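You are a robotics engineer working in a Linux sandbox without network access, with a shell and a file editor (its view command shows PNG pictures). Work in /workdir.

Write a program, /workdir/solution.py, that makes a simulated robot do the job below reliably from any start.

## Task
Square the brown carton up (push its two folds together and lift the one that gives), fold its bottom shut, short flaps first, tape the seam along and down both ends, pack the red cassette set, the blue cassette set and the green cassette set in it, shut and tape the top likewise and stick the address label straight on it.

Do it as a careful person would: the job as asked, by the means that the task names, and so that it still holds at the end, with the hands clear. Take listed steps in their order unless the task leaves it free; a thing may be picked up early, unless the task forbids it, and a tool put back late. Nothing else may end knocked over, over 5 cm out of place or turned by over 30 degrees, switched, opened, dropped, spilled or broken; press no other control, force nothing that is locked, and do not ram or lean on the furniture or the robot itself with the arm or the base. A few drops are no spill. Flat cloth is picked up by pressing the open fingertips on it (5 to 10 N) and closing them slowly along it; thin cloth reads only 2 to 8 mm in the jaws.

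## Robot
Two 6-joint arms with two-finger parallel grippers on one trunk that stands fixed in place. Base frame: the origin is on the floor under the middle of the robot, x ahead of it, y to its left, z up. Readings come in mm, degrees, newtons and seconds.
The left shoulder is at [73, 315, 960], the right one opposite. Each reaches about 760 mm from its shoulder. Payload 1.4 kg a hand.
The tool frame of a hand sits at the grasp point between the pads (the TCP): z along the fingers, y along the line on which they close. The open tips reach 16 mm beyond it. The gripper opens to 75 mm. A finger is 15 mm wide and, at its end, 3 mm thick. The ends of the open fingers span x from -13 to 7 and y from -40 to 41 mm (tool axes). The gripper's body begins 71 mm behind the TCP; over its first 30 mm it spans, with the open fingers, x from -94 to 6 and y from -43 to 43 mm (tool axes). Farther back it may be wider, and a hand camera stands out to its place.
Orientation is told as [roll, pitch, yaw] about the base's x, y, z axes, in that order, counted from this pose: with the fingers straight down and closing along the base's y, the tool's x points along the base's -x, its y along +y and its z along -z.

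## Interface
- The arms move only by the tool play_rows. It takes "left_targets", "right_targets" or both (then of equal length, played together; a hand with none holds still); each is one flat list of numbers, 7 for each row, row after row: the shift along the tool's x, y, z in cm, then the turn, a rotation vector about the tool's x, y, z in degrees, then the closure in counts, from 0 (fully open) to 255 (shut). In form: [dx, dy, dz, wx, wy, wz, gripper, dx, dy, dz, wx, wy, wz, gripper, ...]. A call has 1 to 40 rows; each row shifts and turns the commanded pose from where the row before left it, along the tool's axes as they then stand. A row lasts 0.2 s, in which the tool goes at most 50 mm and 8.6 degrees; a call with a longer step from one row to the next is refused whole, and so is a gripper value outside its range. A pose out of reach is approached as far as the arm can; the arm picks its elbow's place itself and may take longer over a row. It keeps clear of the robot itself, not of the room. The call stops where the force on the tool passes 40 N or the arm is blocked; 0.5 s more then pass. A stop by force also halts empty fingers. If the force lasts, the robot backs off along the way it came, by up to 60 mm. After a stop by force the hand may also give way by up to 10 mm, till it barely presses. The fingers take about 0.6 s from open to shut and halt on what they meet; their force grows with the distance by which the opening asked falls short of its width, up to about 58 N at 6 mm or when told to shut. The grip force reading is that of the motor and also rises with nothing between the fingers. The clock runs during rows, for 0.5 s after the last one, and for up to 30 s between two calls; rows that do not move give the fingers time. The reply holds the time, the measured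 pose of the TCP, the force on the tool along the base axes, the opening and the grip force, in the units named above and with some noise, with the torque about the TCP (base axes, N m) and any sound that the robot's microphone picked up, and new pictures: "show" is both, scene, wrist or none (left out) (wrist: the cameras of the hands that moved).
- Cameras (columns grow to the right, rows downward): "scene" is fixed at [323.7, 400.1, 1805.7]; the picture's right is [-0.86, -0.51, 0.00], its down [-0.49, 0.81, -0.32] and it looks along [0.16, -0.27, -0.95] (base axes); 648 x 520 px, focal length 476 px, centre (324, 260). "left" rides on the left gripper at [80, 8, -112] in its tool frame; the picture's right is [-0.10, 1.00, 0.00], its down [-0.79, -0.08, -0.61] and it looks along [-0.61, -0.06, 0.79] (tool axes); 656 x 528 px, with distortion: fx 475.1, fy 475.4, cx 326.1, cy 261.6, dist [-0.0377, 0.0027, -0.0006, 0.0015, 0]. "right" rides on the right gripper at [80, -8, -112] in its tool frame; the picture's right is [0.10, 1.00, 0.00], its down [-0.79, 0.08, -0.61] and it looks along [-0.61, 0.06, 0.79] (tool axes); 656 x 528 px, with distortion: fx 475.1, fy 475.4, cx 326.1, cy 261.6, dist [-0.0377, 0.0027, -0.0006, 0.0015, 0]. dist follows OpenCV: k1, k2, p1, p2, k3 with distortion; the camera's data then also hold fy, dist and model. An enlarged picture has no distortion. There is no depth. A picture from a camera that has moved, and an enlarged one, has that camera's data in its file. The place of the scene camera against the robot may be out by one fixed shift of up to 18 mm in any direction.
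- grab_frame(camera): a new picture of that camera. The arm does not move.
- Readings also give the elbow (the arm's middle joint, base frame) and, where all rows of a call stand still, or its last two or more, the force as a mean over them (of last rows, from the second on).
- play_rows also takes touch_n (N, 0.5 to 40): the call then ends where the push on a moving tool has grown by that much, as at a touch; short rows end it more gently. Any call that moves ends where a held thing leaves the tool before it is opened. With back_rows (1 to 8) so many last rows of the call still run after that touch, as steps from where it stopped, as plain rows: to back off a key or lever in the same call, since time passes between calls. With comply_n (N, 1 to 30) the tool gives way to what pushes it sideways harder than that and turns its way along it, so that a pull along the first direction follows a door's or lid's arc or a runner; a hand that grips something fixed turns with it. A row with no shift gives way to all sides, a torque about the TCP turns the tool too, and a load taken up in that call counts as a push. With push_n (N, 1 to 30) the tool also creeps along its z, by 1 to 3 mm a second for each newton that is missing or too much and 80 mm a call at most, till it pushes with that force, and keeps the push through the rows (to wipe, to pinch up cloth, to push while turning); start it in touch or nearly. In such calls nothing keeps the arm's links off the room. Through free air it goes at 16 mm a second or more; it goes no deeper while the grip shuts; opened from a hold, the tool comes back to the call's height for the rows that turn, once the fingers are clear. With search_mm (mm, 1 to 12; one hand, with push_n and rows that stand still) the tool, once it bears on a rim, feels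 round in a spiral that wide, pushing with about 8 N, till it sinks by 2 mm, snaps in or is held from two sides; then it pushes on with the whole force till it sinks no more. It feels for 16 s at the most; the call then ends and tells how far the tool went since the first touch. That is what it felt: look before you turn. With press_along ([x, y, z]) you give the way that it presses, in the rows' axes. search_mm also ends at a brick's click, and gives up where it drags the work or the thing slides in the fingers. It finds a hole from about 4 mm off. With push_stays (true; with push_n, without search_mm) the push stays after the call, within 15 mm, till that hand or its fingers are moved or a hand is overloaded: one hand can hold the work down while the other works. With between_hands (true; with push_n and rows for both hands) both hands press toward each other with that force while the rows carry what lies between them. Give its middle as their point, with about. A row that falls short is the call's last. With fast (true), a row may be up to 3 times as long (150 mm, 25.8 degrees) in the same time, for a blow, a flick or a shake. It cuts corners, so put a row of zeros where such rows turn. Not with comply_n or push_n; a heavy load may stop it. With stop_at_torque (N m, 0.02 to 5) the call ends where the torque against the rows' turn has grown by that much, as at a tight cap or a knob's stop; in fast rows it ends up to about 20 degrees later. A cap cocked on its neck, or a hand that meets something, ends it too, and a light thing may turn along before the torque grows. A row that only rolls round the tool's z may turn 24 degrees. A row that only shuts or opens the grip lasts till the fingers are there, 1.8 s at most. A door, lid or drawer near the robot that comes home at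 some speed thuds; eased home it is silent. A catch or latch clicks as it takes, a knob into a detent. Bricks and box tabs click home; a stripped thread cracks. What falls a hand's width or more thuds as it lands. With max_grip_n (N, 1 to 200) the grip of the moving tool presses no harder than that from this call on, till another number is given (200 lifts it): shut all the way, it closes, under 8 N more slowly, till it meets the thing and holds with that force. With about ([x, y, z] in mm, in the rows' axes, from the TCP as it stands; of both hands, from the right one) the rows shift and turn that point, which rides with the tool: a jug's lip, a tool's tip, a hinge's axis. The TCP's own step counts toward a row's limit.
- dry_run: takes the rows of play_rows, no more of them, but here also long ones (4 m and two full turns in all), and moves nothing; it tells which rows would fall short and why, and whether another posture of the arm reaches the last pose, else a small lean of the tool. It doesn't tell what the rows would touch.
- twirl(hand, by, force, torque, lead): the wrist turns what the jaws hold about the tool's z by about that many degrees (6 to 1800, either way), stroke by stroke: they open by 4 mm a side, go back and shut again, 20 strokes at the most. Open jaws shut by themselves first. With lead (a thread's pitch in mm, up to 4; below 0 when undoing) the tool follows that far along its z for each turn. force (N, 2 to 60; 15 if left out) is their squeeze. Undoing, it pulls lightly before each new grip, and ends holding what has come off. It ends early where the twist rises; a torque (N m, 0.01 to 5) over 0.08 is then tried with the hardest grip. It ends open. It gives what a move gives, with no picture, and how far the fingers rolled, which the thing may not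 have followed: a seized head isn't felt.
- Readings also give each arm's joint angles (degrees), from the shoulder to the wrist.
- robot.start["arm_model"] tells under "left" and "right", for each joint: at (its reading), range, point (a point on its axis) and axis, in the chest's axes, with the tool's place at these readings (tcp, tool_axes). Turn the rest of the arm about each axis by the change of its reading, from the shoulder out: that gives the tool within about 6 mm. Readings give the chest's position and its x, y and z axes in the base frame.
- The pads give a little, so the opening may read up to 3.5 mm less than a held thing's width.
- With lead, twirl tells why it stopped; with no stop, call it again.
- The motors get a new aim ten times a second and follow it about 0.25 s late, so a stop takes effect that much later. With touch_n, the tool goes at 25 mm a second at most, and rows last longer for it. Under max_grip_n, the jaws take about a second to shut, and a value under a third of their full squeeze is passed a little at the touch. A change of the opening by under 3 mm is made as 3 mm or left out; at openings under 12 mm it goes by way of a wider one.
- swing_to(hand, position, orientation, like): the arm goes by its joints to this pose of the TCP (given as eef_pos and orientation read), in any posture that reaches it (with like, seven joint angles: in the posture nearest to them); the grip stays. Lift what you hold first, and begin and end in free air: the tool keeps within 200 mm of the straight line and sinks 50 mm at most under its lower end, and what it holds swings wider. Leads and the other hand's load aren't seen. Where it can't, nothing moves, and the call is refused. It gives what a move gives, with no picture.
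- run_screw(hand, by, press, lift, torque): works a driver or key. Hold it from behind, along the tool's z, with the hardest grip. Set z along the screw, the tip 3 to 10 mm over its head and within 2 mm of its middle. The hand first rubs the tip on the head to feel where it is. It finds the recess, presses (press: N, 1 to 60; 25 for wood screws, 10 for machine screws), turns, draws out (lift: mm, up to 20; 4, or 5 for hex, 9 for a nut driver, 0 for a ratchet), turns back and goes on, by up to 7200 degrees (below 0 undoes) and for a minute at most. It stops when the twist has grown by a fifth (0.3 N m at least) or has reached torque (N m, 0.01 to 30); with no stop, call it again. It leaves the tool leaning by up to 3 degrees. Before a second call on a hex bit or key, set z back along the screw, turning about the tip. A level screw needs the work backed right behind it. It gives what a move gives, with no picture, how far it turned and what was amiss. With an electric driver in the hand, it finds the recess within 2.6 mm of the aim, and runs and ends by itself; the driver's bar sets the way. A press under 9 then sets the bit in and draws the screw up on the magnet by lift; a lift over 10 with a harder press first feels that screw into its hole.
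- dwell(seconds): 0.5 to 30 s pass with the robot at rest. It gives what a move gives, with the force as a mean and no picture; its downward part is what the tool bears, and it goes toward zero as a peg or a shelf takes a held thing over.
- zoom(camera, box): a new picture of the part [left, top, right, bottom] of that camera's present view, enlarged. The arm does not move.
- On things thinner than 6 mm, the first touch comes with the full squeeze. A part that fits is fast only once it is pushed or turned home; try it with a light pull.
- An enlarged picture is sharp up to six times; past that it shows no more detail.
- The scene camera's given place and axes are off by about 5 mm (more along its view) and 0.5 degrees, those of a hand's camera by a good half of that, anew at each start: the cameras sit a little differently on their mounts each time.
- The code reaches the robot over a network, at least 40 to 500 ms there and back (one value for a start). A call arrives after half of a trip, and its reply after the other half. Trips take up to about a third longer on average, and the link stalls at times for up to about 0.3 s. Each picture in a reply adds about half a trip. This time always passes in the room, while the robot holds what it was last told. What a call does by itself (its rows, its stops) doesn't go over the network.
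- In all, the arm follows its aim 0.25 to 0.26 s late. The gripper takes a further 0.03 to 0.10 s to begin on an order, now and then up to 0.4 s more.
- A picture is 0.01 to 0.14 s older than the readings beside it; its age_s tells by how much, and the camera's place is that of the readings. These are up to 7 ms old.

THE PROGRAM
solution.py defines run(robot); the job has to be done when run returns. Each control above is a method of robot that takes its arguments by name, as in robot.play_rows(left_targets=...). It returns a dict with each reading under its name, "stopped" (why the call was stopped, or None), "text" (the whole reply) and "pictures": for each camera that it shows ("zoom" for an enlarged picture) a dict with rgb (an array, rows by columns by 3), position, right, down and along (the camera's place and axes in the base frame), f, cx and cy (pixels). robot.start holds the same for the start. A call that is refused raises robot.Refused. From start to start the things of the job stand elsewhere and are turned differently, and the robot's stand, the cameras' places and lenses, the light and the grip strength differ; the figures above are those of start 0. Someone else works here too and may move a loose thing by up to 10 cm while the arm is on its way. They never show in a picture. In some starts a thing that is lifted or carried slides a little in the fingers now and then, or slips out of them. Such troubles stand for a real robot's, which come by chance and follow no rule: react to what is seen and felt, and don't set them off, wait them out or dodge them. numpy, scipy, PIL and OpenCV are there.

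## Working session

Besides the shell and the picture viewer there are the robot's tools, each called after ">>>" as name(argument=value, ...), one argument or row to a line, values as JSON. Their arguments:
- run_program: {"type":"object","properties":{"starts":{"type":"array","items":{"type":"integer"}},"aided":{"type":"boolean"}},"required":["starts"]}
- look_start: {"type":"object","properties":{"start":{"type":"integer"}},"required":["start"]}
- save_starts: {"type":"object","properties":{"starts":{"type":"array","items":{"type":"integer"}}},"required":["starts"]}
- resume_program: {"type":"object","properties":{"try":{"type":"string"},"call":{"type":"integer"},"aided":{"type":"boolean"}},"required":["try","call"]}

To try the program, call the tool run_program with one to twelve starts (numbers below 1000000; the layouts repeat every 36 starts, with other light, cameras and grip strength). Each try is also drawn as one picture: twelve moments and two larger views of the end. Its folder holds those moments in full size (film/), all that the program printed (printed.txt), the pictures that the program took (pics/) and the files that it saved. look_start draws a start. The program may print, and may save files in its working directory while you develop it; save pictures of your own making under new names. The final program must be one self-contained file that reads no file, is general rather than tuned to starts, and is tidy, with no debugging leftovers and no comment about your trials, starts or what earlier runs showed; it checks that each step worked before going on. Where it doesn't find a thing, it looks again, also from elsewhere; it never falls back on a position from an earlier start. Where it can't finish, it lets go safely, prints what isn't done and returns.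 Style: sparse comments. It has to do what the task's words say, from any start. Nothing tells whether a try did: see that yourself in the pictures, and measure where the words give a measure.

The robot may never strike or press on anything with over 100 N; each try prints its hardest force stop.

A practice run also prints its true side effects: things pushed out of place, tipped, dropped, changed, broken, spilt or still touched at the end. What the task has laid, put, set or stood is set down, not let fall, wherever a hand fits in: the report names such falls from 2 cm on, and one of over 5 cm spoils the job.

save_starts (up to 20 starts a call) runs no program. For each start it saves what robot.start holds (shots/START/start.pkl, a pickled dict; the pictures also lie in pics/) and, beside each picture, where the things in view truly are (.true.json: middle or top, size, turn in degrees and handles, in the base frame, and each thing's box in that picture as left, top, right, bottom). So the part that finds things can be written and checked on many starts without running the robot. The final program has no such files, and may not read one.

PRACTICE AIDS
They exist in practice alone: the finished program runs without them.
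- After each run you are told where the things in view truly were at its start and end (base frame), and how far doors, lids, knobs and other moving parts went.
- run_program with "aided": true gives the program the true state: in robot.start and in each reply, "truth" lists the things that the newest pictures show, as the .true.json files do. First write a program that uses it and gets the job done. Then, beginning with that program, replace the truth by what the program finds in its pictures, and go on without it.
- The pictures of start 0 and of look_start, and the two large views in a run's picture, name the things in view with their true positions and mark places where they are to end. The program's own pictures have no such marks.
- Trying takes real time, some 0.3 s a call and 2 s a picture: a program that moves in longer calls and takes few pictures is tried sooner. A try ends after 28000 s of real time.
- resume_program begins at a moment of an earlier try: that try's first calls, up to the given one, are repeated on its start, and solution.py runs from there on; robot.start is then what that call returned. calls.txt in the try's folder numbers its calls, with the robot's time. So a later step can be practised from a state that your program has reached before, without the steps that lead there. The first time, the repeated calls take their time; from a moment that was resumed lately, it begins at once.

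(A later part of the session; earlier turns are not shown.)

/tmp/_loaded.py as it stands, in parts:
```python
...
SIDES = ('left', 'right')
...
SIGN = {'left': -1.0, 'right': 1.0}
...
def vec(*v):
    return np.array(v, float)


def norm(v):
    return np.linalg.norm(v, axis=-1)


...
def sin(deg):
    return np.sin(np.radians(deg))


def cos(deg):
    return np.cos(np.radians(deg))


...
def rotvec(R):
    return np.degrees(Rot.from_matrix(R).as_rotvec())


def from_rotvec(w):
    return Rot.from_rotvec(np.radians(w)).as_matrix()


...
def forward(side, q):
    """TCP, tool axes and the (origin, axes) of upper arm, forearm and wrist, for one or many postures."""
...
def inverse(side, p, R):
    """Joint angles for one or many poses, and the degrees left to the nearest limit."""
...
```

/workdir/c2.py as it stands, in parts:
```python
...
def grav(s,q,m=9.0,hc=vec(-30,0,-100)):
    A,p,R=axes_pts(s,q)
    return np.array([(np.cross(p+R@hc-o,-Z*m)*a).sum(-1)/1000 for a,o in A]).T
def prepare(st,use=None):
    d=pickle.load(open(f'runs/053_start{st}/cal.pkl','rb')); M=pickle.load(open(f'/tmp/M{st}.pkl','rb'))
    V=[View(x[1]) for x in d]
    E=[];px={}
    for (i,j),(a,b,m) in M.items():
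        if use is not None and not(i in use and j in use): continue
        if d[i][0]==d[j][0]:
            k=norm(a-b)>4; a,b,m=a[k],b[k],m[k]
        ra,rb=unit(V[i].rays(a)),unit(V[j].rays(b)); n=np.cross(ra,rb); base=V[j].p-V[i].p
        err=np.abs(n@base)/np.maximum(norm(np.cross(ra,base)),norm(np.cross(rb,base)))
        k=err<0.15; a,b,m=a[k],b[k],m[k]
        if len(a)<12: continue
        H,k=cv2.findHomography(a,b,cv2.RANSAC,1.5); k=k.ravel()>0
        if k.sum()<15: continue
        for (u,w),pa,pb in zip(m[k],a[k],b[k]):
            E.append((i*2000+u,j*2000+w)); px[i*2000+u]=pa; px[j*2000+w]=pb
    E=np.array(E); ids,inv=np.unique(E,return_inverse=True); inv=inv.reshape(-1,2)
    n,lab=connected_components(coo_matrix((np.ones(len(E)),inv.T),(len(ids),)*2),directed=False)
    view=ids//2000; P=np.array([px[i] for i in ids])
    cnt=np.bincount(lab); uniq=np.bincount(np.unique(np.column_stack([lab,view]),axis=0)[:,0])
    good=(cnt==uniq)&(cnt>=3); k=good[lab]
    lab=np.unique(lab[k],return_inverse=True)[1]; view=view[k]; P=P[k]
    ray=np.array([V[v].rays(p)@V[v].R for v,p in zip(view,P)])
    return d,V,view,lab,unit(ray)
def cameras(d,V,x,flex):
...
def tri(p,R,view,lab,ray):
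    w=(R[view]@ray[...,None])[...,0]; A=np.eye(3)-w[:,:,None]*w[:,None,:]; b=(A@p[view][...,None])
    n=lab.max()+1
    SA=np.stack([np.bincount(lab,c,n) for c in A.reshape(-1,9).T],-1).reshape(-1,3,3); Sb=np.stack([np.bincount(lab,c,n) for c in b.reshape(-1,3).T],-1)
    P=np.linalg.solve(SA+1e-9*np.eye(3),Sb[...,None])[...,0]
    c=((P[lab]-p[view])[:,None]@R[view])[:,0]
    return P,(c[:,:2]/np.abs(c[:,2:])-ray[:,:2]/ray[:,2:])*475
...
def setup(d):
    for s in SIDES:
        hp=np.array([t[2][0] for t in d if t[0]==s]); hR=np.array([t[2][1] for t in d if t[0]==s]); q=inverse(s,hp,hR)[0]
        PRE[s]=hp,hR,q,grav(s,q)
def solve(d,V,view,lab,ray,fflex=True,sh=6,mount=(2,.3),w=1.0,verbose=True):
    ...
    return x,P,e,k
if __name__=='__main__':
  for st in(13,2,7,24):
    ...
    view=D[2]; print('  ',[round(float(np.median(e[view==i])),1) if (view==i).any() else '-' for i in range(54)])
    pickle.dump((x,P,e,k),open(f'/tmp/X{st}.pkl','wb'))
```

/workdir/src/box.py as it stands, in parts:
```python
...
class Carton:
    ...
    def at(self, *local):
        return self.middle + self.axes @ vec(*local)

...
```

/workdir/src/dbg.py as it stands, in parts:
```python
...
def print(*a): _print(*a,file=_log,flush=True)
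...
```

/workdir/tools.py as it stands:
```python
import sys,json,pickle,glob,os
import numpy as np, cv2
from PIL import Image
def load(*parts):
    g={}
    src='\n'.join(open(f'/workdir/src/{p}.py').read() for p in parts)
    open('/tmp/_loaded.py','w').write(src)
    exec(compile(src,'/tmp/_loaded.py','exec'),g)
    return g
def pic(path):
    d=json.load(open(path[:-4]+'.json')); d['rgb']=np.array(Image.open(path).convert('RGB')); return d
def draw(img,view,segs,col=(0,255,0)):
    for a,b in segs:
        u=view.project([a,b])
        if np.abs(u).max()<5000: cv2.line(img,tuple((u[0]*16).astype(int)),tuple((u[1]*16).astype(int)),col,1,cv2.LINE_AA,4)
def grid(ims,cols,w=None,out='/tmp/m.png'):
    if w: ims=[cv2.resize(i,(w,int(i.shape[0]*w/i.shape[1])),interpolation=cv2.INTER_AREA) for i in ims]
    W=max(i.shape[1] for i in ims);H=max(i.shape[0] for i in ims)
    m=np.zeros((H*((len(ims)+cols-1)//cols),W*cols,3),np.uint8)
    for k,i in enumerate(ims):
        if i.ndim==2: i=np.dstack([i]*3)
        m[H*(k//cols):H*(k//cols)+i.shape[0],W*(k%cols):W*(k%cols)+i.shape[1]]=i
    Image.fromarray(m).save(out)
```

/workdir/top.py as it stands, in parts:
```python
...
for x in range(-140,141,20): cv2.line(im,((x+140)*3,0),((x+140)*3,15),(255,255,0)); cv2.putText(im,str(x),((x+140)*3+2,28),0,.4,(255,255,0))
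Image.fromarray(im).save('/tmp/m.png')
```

```bash
cd /workdir; cat > c3.py <<'EOF'
from c2 import *
def free(d,V,view,lab,ray,p,R):
    # Gauss-Newton with Schur complement on the points
    p0,R0=p.copy(),R.copy(); n=len(p); k=np.ones(len(view),bool); uv=ray[:,:2]/ray[:,2:]
    P=tri(p,R,view,lab,ray)[0]; m=len(P); tot=np.zeros((n,6))
    for it in range(25):
        c=((P[lab]-p[view])[:,None]@R[view])[:,0]; r=(c[:,:2]/c[:,2:]-uv)*475; e=norm(r)
        s=max(0.4,8*0.7**it); w=1/(1+(e/s)**2)**2/0.3**2*(c[:,2]>50)
        Jc=np.zeros((len(c),2,3)); Jc[:,0,0]=Jc[:,1,1]=1/c[:,2]; Jc[:,:,2]=-c[:,:2]/c[:,2:]**2; Jc*=475
        JP=Jc@np.swapaxes(R[view],1,2); K=np.cross(np.eye(3)[None],c[:,None]); K=np.cross(c[:,None],np.eye(3)[None]).transpose(0,2,1)
        J=np.concatenate([-JP,Jc@K*np.pi/180],2)
        U=np.zeros((n,6,6)); np.add.at(U,view,w[:,None,None]*np.swapaxes(J,1,2)@J)
        Vv=np.zeros((m,3,3)); np.add.at(Vv,lab,w[:,None,None]*np.swapaxes(JP,1,2)@JP); Vv+=1e-4*np.eye(3)
        W=np.zeros((m,n,6,3)); W[lab,view]=w[:,None,None]*np.swapaxes(J,1,2)@JP; W=W.reshape(m,n*6,3)
        gc=np.zeros((n,6)); np.add.at(gc,view,w[:,None]*(r[:,None]@J)[:,0]); gp=np.zeros((m,3)); np.add.at(gp,lab,w[:,None]*(r[:,None]@JP)[:,0])
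        Vi=np.linalg.inv(Vv); Y_=W@Vi
        from scipy.linalg import block_diag
        pri=np.tile(1/np.r_[[5]*3,[.7]*3]**2,n)
        S=block_diag(*U)-np.tensordot(Y_,W,([0,2],[0,2]))+np.diag(pri); g=gc.ravel()-(Y_@gp[...,None]).sum(0)[:,0]+pri*tot.ravel()
        dx=-np.linalg.solve(S,g); dP=-(Vi@(gp+np.swapaxes(W,1,2)@dx)[...,None])[...,0]; dx=dx.reshape(n,6); tot+=dx
        p=p+dx[:,:3]; R=R@from_rotvec(dx[:,3:]); P=P+dP
    print('free median',np.median(e),(e<1).mean())
    return p,R,P,e,np.bincount(view,e<1,n),tot
if __name__=='__main__':
  out={}
  for st in(13,2,7,24):
    d,V,view,lab,ray=prepare(st); setup(d); x=pickle.load(open(f'/tmp/X{st}.pkl','rb'))[0]
    p,R=cameras(d,V,x,x[36:]); p,R,P,e,cnt,tot=free(d,V,view,lab,ray,p,R)
    print(st,'rms change',tot[cnt>40].std(0))
    out[st]=dict(p=p,R=R,cnt=cnt,P=P,names=[t[0] for t in d],hand=[t[2] for t in d],p0=np.array([v.p for v in V]),R0=np.array([v.R for v in V]))
  pickle.dump(out,open('/tmp/free.pkl','wb'))
EOF
python3 c3.py
cat > c4.py <<'EOF'
from c2 import *
F=pickle.load(open('/tmp/free.pkl','rb'))
img=np.full((8*130,12*150,3),255,np.uint8); row=0
for st,f in F.items():
  for s in SIDES:
    k=[i for i,n in enumerate(f['names']) if n==s and f['cnt'][i]>40]
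    hp=np.array([f['hand'][i][0] for i in k]); hR=np.array([f['hand'][i][1] for i in k]); q=inverse(s,hp,hR)[0]
    lp=((f['p0'][k]-hp)[:,None]@hR)[:,0]; lR=np.swapaxes(hR,1,2)@f['R0'][k]
    if st==13: print(lp.std(0),lp.mean(0))
    tR=f['R'][k]@np.swapaxes(lR,1,2); tp=f['p'][k]-(tR@lp[...,None])[...,0]
    dq=inverse(s,tp,tR)[0]-q; tau=grav(s,q)
    for j in range(6):
        for c,(xx,lim) in enumerate(((q[:,j]-q[:,j].mean(),100),(tau[:,j],1.5 if j>2 else 6))):
            ox,oy=(j*2+c)*150+75,row*130+65
            cv2.rectangle(img,(ox-74,oy-64),(ox+74,oy+64),(200,200,200)); cv2.line(img,(ox,oy-60),(ox,oy+60),(220,220,220))
            cv2.putText(img,f'{st}{s[0]} J{j+1} {"q" if c==0 else "tau"} {dq[:,j].mean():.1f}',(ox-72,oy-52),0,.38,(0,0,0))
            for a,b in zip(xx,dq[:,j]-dq[:,j].mean()): cv2.circle(img,(int(ox+a/lim*70),int(oy-b*30)),2,(255,0,0) if c else (0,0,255),-1)
    row+=1
Image.fromarray(img).save('/tmp/m.png')
EOF
python3 c4.py
```

```text
free median 0.19852099010885432 0.9115859274267821
13 rms change [1.89 1.81 1.77 0.2  0.11 0.12]
free median 0.22777775883701998 0.8840510213867843
2 rms change [1.17 1.17 1.04 0.1  0.16 0.13]
free median 0.21212296907344658 0.902081077829905
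7 rms change [1.71 2.   2.45 0.17 0.24 0.17]
free median 0.18451257827604817 0.912611839686236
24 rms change [1.83 2.58 1.55 0.26 0.25 0.17]
[0.28 0.3  0.21] [  80.22    7.85 -111.53]
[0.39 0.59 0.2 ] [  80.54   -8.12 -110.86]
```

View /tmp/m.png

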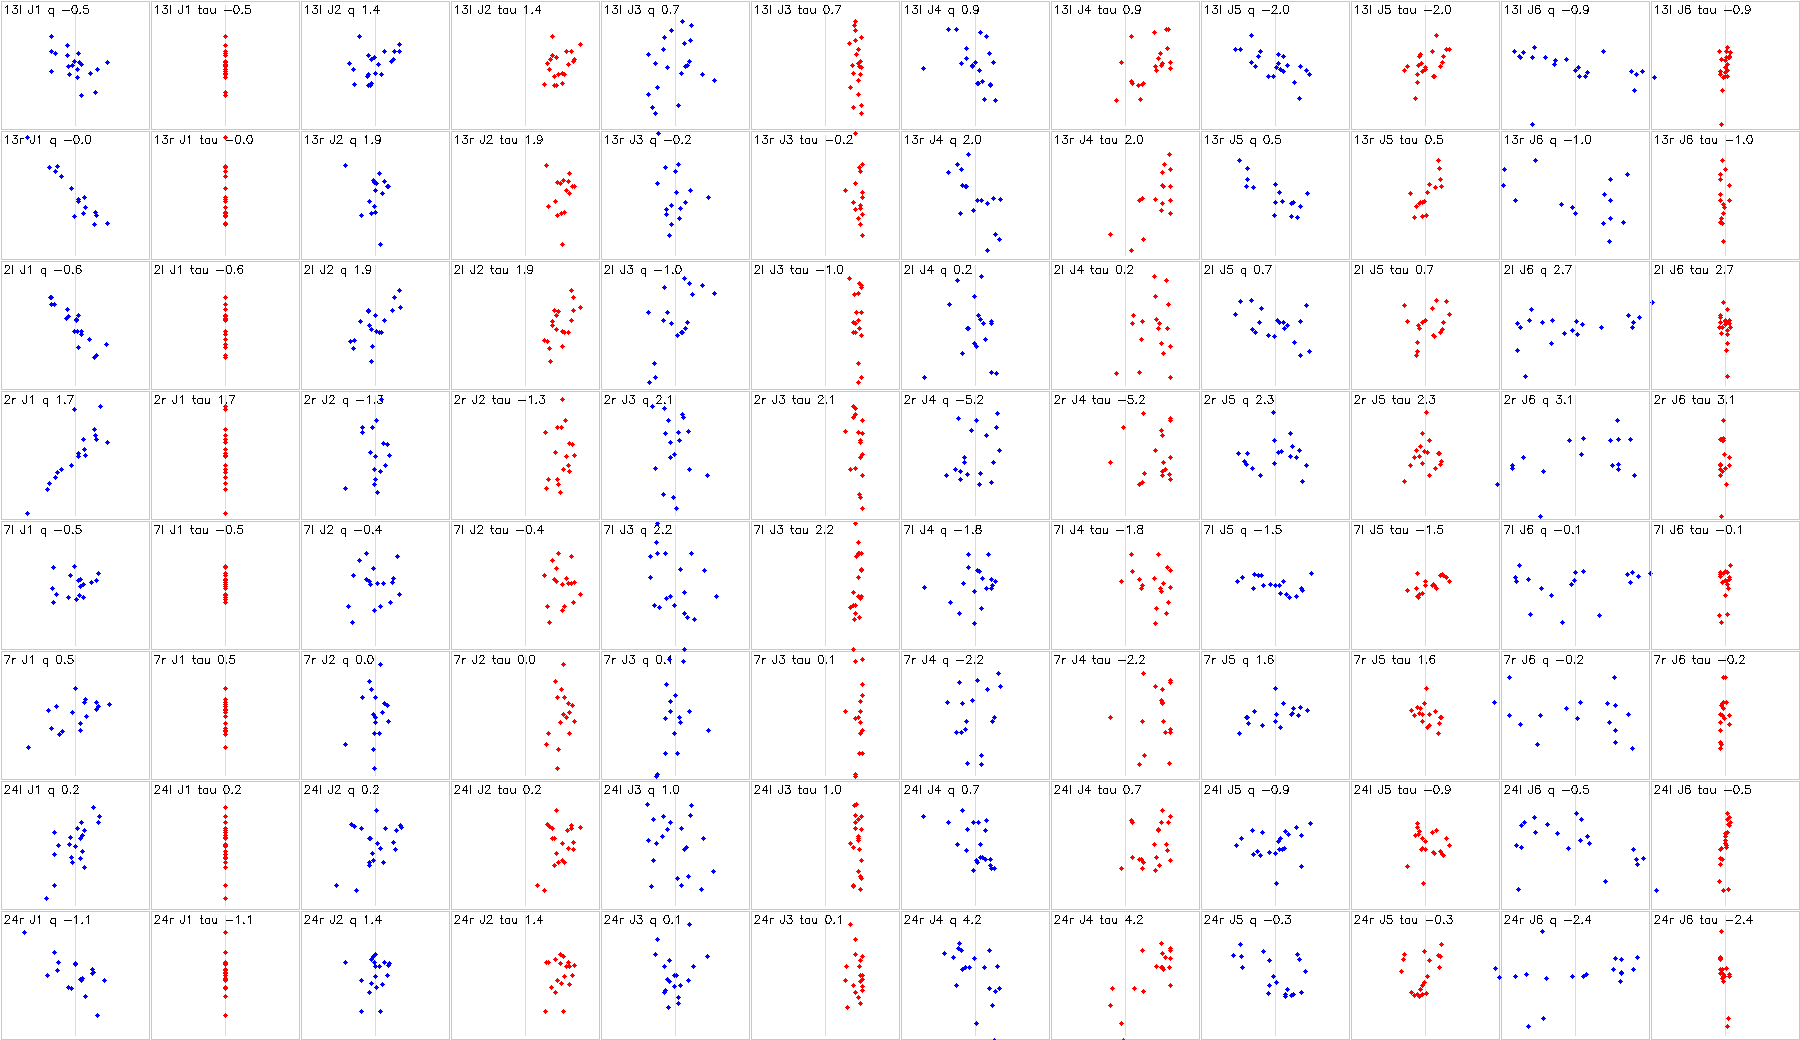

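```bash
cd /workdir; cat > c5.py <<'EOF'
from c2 import *
F=pickle.load(open('/tmp/free.pkl','rb'))
S=[]
for st,f in F.items():
  d=pickle.load(open(f'runs/053_start{st}/cal.pkl','rb'))
  for s in SIDES:
    al=[i for i,n in enumerate(f['names']) if n==s]
    hp=np.array([f['hand'][i][0] for i in al]); hR=np.array([f['hand'][i][1] for i in al]); q=inverse(s,hp,hR)[0]
    mv=np.diff(np.vstack([vec(-40,-5,88,75,90,0),q]),axis=0)
    k=f['cnt'][al]>80; al=np.array(al)[k]; hp,hR,q,mv=hp[k],hR[k],q[k],mv[k]
    lp=((f['p0'][al]-hp)[:,None]@hR)[:,0]; lR=np.swapaxes(hR,1,2)@f['R0'][al]
    S.append(dict(st=st,s=s,q=q,mv=mv,lp=lp,lR=lR,p=f['p'][al],R=f['R'][al],tau=grav(s,q),age=np.array([d[i][1]['age_s'] for i in al])))
# per arm: o6 gain6 shift3 mount6 quad6 ; per start gauge 7 ; shared flex6 back6 dir6
def fit(mode):
    sa=np.r_[[2]*6,[1.5*('g' in mode)+1e-4]*6,[6*('s' in mode)+1e-4]*3,[2]*3,[.3]*3,[1*('q' in mode)+1e-4]*6,[.3*('F' in mode)+1e-4]*6,[.7*('t' in mode)+1e-4]*2]
    sg=np.r_[[10]*3,[1]*3,.02]; ss=np.r_[[1*('f' in mode)+1e-4]*6,[.5*('b' in mode)+1e-4]*6,[.5*('d' in mode)+1e-4]*6]
    n=len(sa); sig=np.r_[np.tile(sa,8),np.tile(sg,4),ss]
    def one(A,y,g,h):
        u=(A['q']-vec(0,20,90,20,90,0))/57.3
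        q=A['q']+y[:6]+y[6:12]*np.sin(u)+y[21:27]*(np.cos(u)-1)+A['tau']*(h[:6]+y[27:33])+h[6:12]*np.tanh(A['tau']/.05)+h[12:]*np.sign(A['mv'])
        p,R,_=forward(A['s'],q); T=from_rotvec([*y[33:35],0]); b=vec(60,-300*SIGN[A['s']],960)
        p=(p+(R@(A['lp']+y[15:18])[...,None])[...,0]-b)@T.T+b+y[12:15]; R=T@R@from_rotvec(y[18:21])@A['lR']
        G=from_rotvec(g[3:6]); c=vec(500,0,900); P=(A['p']-c)@G.T*(1+g[6])+c+g[:3]
        return np.hstack([p-P,rotvec(R@np.swapaxes(G@A['R'],1,2))])
    def errs(v): return [one(A,v[i*n:i*n+n],v[8*n+i//2*7:8*n+i//2*7+7],v[-18:]) for i,A in enumerate(S)]
    W=1/np.r_[[.7]*3,[.08]*3]
    v=np.zeros(len(sig))
    for it in range(3):
        r0=np.concatenate([(e*W).ravel() for e in errs(v)]); J=np.zeros((len(r0),len(v))); off=np.r_[0,np.cumsum([len(A['q'])*6 for A in S])]
        for i,A in enumerate(S):
            idx=np.r_[i*n:i*n+n,8*n+i//2*7:8*n+i//2*7+7,len(v)-18:len(v)]
            for j in idx:
                if sig[j]<1e-3: continue
                w=v.copy(); w[j]+=1e-3
                J[off[i]:off[i+1],j]=((one(A,w[i*n:i*n+n],w[8*n+i//2*7:8*n+i//2*7+7],w[-18:])*W).ravel()-r0[off[i]:off[i+1]])/1e-3
        wt=1/(1+(r0/3)**2); H=J.T@(J*wt[:,None])+np.diag(1/sig**2); v=v-np.linalg.solve(H,J.T@(r0*wt)+v/sig**2)
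    E=np.vstack(errs(v)); print(mode.ljust(8),'rms',np.sqrt((E**2).mean(0)),'med',np.median(np.abs(E),0)*1.48,'logdet',round(np.linalg.slogdet(H*np.outer(sig,sig))[1]+(9*np.log1p(((E*W)/3)**2)).sum()+((v/sig)**2).sum()),v[-18:])
    return v,n,errs(v)
if __name__=='__main__':
  for mode in('','s','f','sf','gf','sgf','sfd','sfb','sgfd','sgfb','sgfbd','sgqfbd','gqfbd','sgFfbd','stfbd','stgfbd'): v,n,E=fit(mode)
EOF
python3 c5.py
```

```text
         rms [0.71 0.9  0.94 0.16 0.17 0.16] med [0.66 0.94 0.7  0.12 0.17 0.18] logdet 2273 [0. 0. 0. 0. 0. 0. 0. 0. 0. 0. 0. 0. 0. 0. 0. 0. 0. 0.]
s        rms [0.69 0.81 0.83 0.16 0.16 0.16] med [0.6  0.89 0.71 0.12 0.15 0.18] logdet 2244 [0. 0. 0. 0. 0. 0. 0. 0. 0. 0. 0. 0. 0. 0. 0. 0. 0. 0.]
f        rms [0.68 0.85 0.87 0.1  0.1  0.14] med [0.64 0.95 0.69 0.09 0.1  0.14] logdet 1894 [ 0.    0.13 -0.15  0.5   0.83  0.84  0.    0.    0.    0.    0.    0.    0.    0.    0.    0.    0.    0.  ]
sf       rms [0.63 0.76 0.73 0.1  0.1  0.14] med [0.56 0.78 0.58 0.1  0.1  0.13] logdet 1853 [ 0.    0.13 -0.12  0.48  0.85  0.8   0.    0.    0.    0.    0.    0.    0.    0.    0.    0.    0.    0.  ]
gf       rms [0.64 0.81 0.82 0.09 0.09 0.12] med [0.57 0.88 0.62 0.07 0.08 0.12] logdet 2013 [ 0.    0.17 -0.18  0.47  0.31 -0.76  0.    0.    0.    0.    0.    0.    0.    0.    0.    0.    0.    0.  ]
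sgf      rms [0.58 0.73 0.7  0.09 0.09 0.12] med [0.5  0.67 0.53 0.07 0.07 0.11] logdet 1980 [ 0.    0.16 -0.12  0.42  0.32 -0.77  0.    0.    0.    0.    0.    0.    0.    0.    0.    0.    0.    0.  ]
sfd      rms [0.56 0.63 0.72 0.1  0.09 0.1 ] med [0.44 0.66 0.52 0.1  0.09 0.08] logdet 1674 [ 0.    0.14 -0.14  0.47  0.81  0.51  0.    0.    0.    0.    0.    0.   -0.09 -0.02 -0.02 -0.04 -0.03 -0.06]
sfb      rms [0.62 0.77 0.73 0.1  0.1  0.14] med [0.54 0.79 0.6  0.09 0.1  0.14] logdet 1841 [ 0.    0.13 -0.14  0.45  0.51  1.33  0.    0.    0.2   0.09  0.1  -0.05  0.    0.    0.    0.    0.    0.  ]
sgfd     rms [0.54 0.6  0.69 0.08 0.07 0.09] med [0.46 0.58 0.56 0.07 0.07 0.07] logdet 1840 [ 0.    0.18 -0.14  0.37  0.26 -0.04  0.    0.    0.    0.    0.    0.   -0.09 -0.02 -0.01 -0.03 -0.03 -0.06]
sgfb     rms [0.57 0.74 0.68 0.08 0.08 0.12] med [0.54 0.69 0.51 0.07 0.07 0.12] logdet 1949 [ 0.    0.2  -0.2   0.45  0.16  1.34  0.   -0.07  0.28  0.11  0.1  -0.25  0.    0.    0.    0.    0.    0.  ]
sgfbd    rms [0.54 0.61 0.68 0.07 0.07 0.09] med [0.44 0.6  0.53 0.05 0.06 0.08] logdet 1824 [ 0.    0.19 -0.18  0.33  0.12  0.52  0.   -0.09  0.27  0.15  0.08 -0.06 -0.09 -0.03 -0.01 -0.03 -0.03 -0.06]
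sgqfbd   rms [0.54 0.63 0.69 0.07 0.06 0.09] med [0.44 0.61 0.54 0.05 0.06 0.07] logdet 1952 [ 0.    0.21 -0.18  0.35  0.11  0.41  0.   -0.09  0.27  0.13  0.08 -0.06 -0.09 -0.03 -0.01 -0.03 -0.03 -0.05]
gqfbd    rms [0.63 0.71 0.81 0.07 0.07 0.09] med [0.49 0.67 0.57 0.05 0.06 0.07] logdet 1992 [ 0.    0.21 -0.23  0.42  0.1   0.32  0.   -0.11  0.3   0.08  0.08 -0.06 -0.09 -0.03 -0.01 -0.03 -0.03 -0.05]
sgFfbd   rms [0.53 0.6  0.66 0.07 0.07 0.09] med [0.46 0.57 0.48 0.05 0.06 0.08] logdet 1848 [ 0.    0.18 -0.17  0.35  0.15  0.54  0.   -0.08  0.27  0.11  0.08 -0.06 -0.09 -0.03 -0.01 -0.03 -0.03 -0.06]
stfbd    rms [0.55 0.63 0.7  0.08 0.08 0.1 ] med [0.42 0.61 0.55 0.06 0.07 0.08] logdet 1628 [ 0.    0.14 -0.16  0.42  0.4  -0.04  0.   -0.01  0.22  0.11  0.1   0.05 -0.09 -0.03 -0.01 -0.03 -0.03 -0.07]
stgfbd   rms [0.55 0.61 0.66 0.07 0.07 0.09] med [0.44 0.62 0.53 0.06 0.06 0.07] logdet 1839 [ 0.    0.2  -0.19  0.35  0.13  0.55  0.   -0.09  0.28  0.14  0.09 -0.08 -0.09 -0.03 -0.01 -0.03 -0.03 -0.06]
```

```bash
cd /workdir; ls shots/0 shots/0/pics; python3 - <<'EOF'
from tools import *
grid([np.array(Image.open(glob.glob(f'shots/{i}/pics/*scene.png')[0]).convert('RGB')) for i in range(36)],6,330)
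EOF
```

```text
shots/0:
pics
start.pkl

shots/0/pics:
000_left.json
000_left.png
000_left.true.json
000_right.json
000_right.png
000_right.true.json
000_scene.json
000_scene.png
000_scene.true.json
```

View /tmp/m.png

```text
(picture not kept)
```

```bash
cd /workdir; cat tab.py | head -30; python3 tab.py | cut -c1-220
```

```text
import json,pickle
for s in range(36):
    d=json.load(open(f'shots/{s}/pics/000_scene.true.json'))['things']
    st=pickle.load(open(f'shots/{s}/start.pkl','rb'))
    o=[]
    for t in d:
        n=t['name']
        if n in('brown carton','label feeder'): o.append(f"{n.split()[-1][:4]} {[int(v) for v in t['centre']]} {int(t['yaw'])}"+(f" {t['size']}" if n=='brown carton' else ''))
        elif n=='cassette set': o.append(f"c{[int(v) for v in t['centre'][:2]]}{int(t['yaw'])}")
        elif 'carton' not in n and n!='address label': o.append(f"{n} {t.get('centre')} {t.get('yaw')} {t.get('size')}")
    print(s,' '.join(o))
0 cart [515, 100, 742] -90 [200.0, 96.0, 4.0] c[440, 303]75 c[551, 343]-7 c[500, 453]-170 feed [481, -280, 777] -90
1 cart [506, -178, 742] -76 [200.0, 96.0, 4.0] c[363, -212]-79 c[665, 12]102 c[513, 108]-135 feed [464, -549, 777] -78
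2 cart [332, 62, 742] -83 [200.0, 96.0, 4.0] c[292, 254]-165 c[414, 362]10 c[336, 498]-124
3 cart [409, 80, 742] -81 [200.0, 96.0, 4.0] c[423, 222]-180 c[484, 311]-7 c[551, 417]-30 feed [382, -313, 777] -75
4 cart [406, -96, 742] 17 [200.0, 96.0, 4.0] c[507, 121]-166 c[522, 195]177 c[324, 311]40 feed [394, -421, 777] -102 red tape gun [576.0, -428.0, 769.0] -94.0 [307.0, 125.0, 58.0]
5 cart [437, 33, 742] -3 [200.0, 96.0, 4.0] c[431, 241]172 c[541, 329]86 c[377, 378]-100 feed [387, -207, 777] -101
6 cart [478, 142, 742] -105 [200.0, 96.0, 4.0] c[486, 301]6 c[508, 391]-14 c[370, 483]64 feed [398, -166, 777] -112
7 c[532, 156]-6 c[611, 258]-171 c[463, 408]-111 feed [443, -398, 777] -112
8 cart [465, 146, 742] -150 [200.0, 96.0, 4.0] c[276, 320]-85 c[501, 380]121 c[346, 448]-25
9 cart [380, 98, 742] -86 [200.0, 96.0, 4.0] c[518, 291]-29 c[512, 481]123 c[387, 351]-68 feed [375, -261, 777] -87
10 cart [515, 100, 742] -90 [200.0, 96.0, 4.0] c[570, 335]9 c[392, 260]41 c[571, 432]152 feed [481, -280, 777] -90
11 cart [497, 55, 742] -79 [200.0, 96.0, 4.0] c[456, 328]-143 c[584, 310]128 c[626, 459]-24 feed [423, -277, 777] -88 red tape gun [638.0, -336.0, 769.0] -103.0 [307.0, 125.0, 58.0]
12 cart [365, -26, 742] -50 [200.0, 96.0, 4.0] c[515, 198]36 c[485, 329]64 c[365, 204]5 feed [315, -378, 777] -99
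13 cart [487, 71, 742] -88 [200.0, 96.0, 4.0] c[334, 405]-81 c[346, 212]174 c[508, 344]-116 feed [330, -416, 777] -71
14 cart [506, 40, 742] -93 [200.0, 96.0, 4.0] c[473, 209]176 c[449, 292]26 c[668, 323]89 feed [486, -268, 777] -101
15 cart [415, 150, 742] -90 [200.0, 96.0, 4.0] c[420, 315]2 c[340, 389]-14 c[378, 522]9 feed [381, -230, 777] -90 red tape gun [557.0, -254.0, 769.0] -85.0 [307.0, 125.0, 58.0]
16 cart [400, 91, 742] -59 [200.0, 96.0, 4.0] c[430, 268]174 c[462, 382]-8 c[597, 387]89 feed [408, -316, 777] -61
17 cart [452, 169, 742] -89 [200.0, 96.0, 4.0] c[557, 363]79 c[423, 397]-167 c[551, 512]145 feed [481, -230, 777] -90
18 cart [468, -88, 742] -84 [200.0, 96.0, 4.0] c[522, 87]174 c[561, 179]-25 c[573, 341]-50 feed [447, -413, 777] -75
19 cart [430, 36, 742] -121 [200.0, 96.0, 4.0] c[380, 225]-14 c[346, 319]178 c[474, 342]-128 feed [396, -350, 777] -95 red tape gun [548.0, -354.0, 769.0] -90.0 [307.0, 125.0, 58.0]
20 cart [442, 92, 742] -95 [200.0, 96.0, 4.0] c[628, 250]-145 c[464, 300]72 c[499, 453]58 feed [415, -291, 777] -98
21 cart [444, 7, 742] -114 [200.0, 96.0, 4.0] c[482, 385]165 c[401, 276]-82 c[508, 199]-7 feed [404, -370, 777] -91
22 c[366, 229]177 c[506, 328]38 c[396, 439]82 feed [381, -330, 777] -90 red tape gun [557.0, -354.0, 769.0] -85.0 [307.0, 125.0, 58.0]
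23 cart [453, 59, 742] -101 [200.0, 96.0, 4.0] c[423, 223]14 c[599, 237]95 c[470, 366]-107 feed [424, -307, 777] -90 red tape gun [594.0, -343.0, 769.0] -80.0 [307.0, 125.0, 58.0]
24 cart [349, 130, 742] -71 [200.0, 96.0, 4.0] c[541, 336]108 c[379, 317]-24 c[406, 455]62 feed [387, -274, 777] -92
25 cart [490, 52, 742] -92 [200.0, 96.0, 4.0] c[382, 279]-84 c[552, 309]20 c[572, 446]102 feed [405, -306, 777] -113
26 cart [440, 122, 742] -80 [200.0, 96.0, 4.0] c[503, 311]6 c[369, 325]-115 c[516, 554]154 feed [363, -247, 777] -87 red tape gun [563.0, -283.0, 769.0] -110.0 [307.0, 125.0, 58.0]
27 cart [354, 116, 742] -89 [200.0, 96.0, 4.0] c[425, 267]-2 c[276, 290]156 c[395, 423]-52
28 cart [326, 65, 742] -73 [200.0, 96.0, 4.0] c[435, 303]23 c[272, 329]89 c[454, 444]-175 feed [311, -335, 777] -76 leaflet [691.0, 40.0, 873.0] -91.0 [420.0, 193.0, 265.0]
29 cart [427, 121, 742] -98 [200.0, 96.0, 4.0] c[362, 287]1 c[529, 328]172 c[355, 428]33 feed [320, -297, 777] -102 red tape gun [533.0, -402.0, 769.0] -64.0 [307.0, 125.0, 58.0]
30 cart [391, 55, 742] -97 [200.0, 96.0, 4.0] c[516, 342]-129 c[327, 272]-54 c[277, 486]-122 feed [304, -271, 777] -93 red tape gun [484.0, -347.0, 769.0] -100.0 [307.0, 125.0, 58.0]
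31 cart [427, 40, 742] -93 [200.0, 96.0, 4.0] c[421, 233]174 c[293, 251]122 c[376, 421]-166 feed [304, -279, 777] -112
32 cart [365, 100, 742] -90 [200.0, 96.0, 4.0] c[431, 311]-128 c[246, 271]-126 c[374, 481]114 feed [331, -280, 777] -90 red tape gun [507.0, -304.0, 769.0] -85.0 [307.0, 125.0, 58.0]
33 cart [455, 147, 742] -128 [200.0, 96.0, 4.0] c[263, 234]-149 c[279, 441]160 c[465, 360]47 feed [278, -201, 777] -83 red tape gun [545.0, -329.0, 769.0] -84.0 [307.0, 125.0, 58.0]
34 cart [444, 56, 742] -14 [200.0, 96.0, 4.0] c[444, 229]174 c[340, 294]-6 c[403, 457]-63 feed [382, -265, 777] -63 red tape gun [571.0, -290.0, 769.0] -90.0 [307.0, 125.0, 58.0]
35 cart [371, 56, 742] -90 [200.0, 96.0, 4.0] c[326, 248]-93 c[468, 240]-71 c[369, 408]114 feed [354, -308, 777] -94
```

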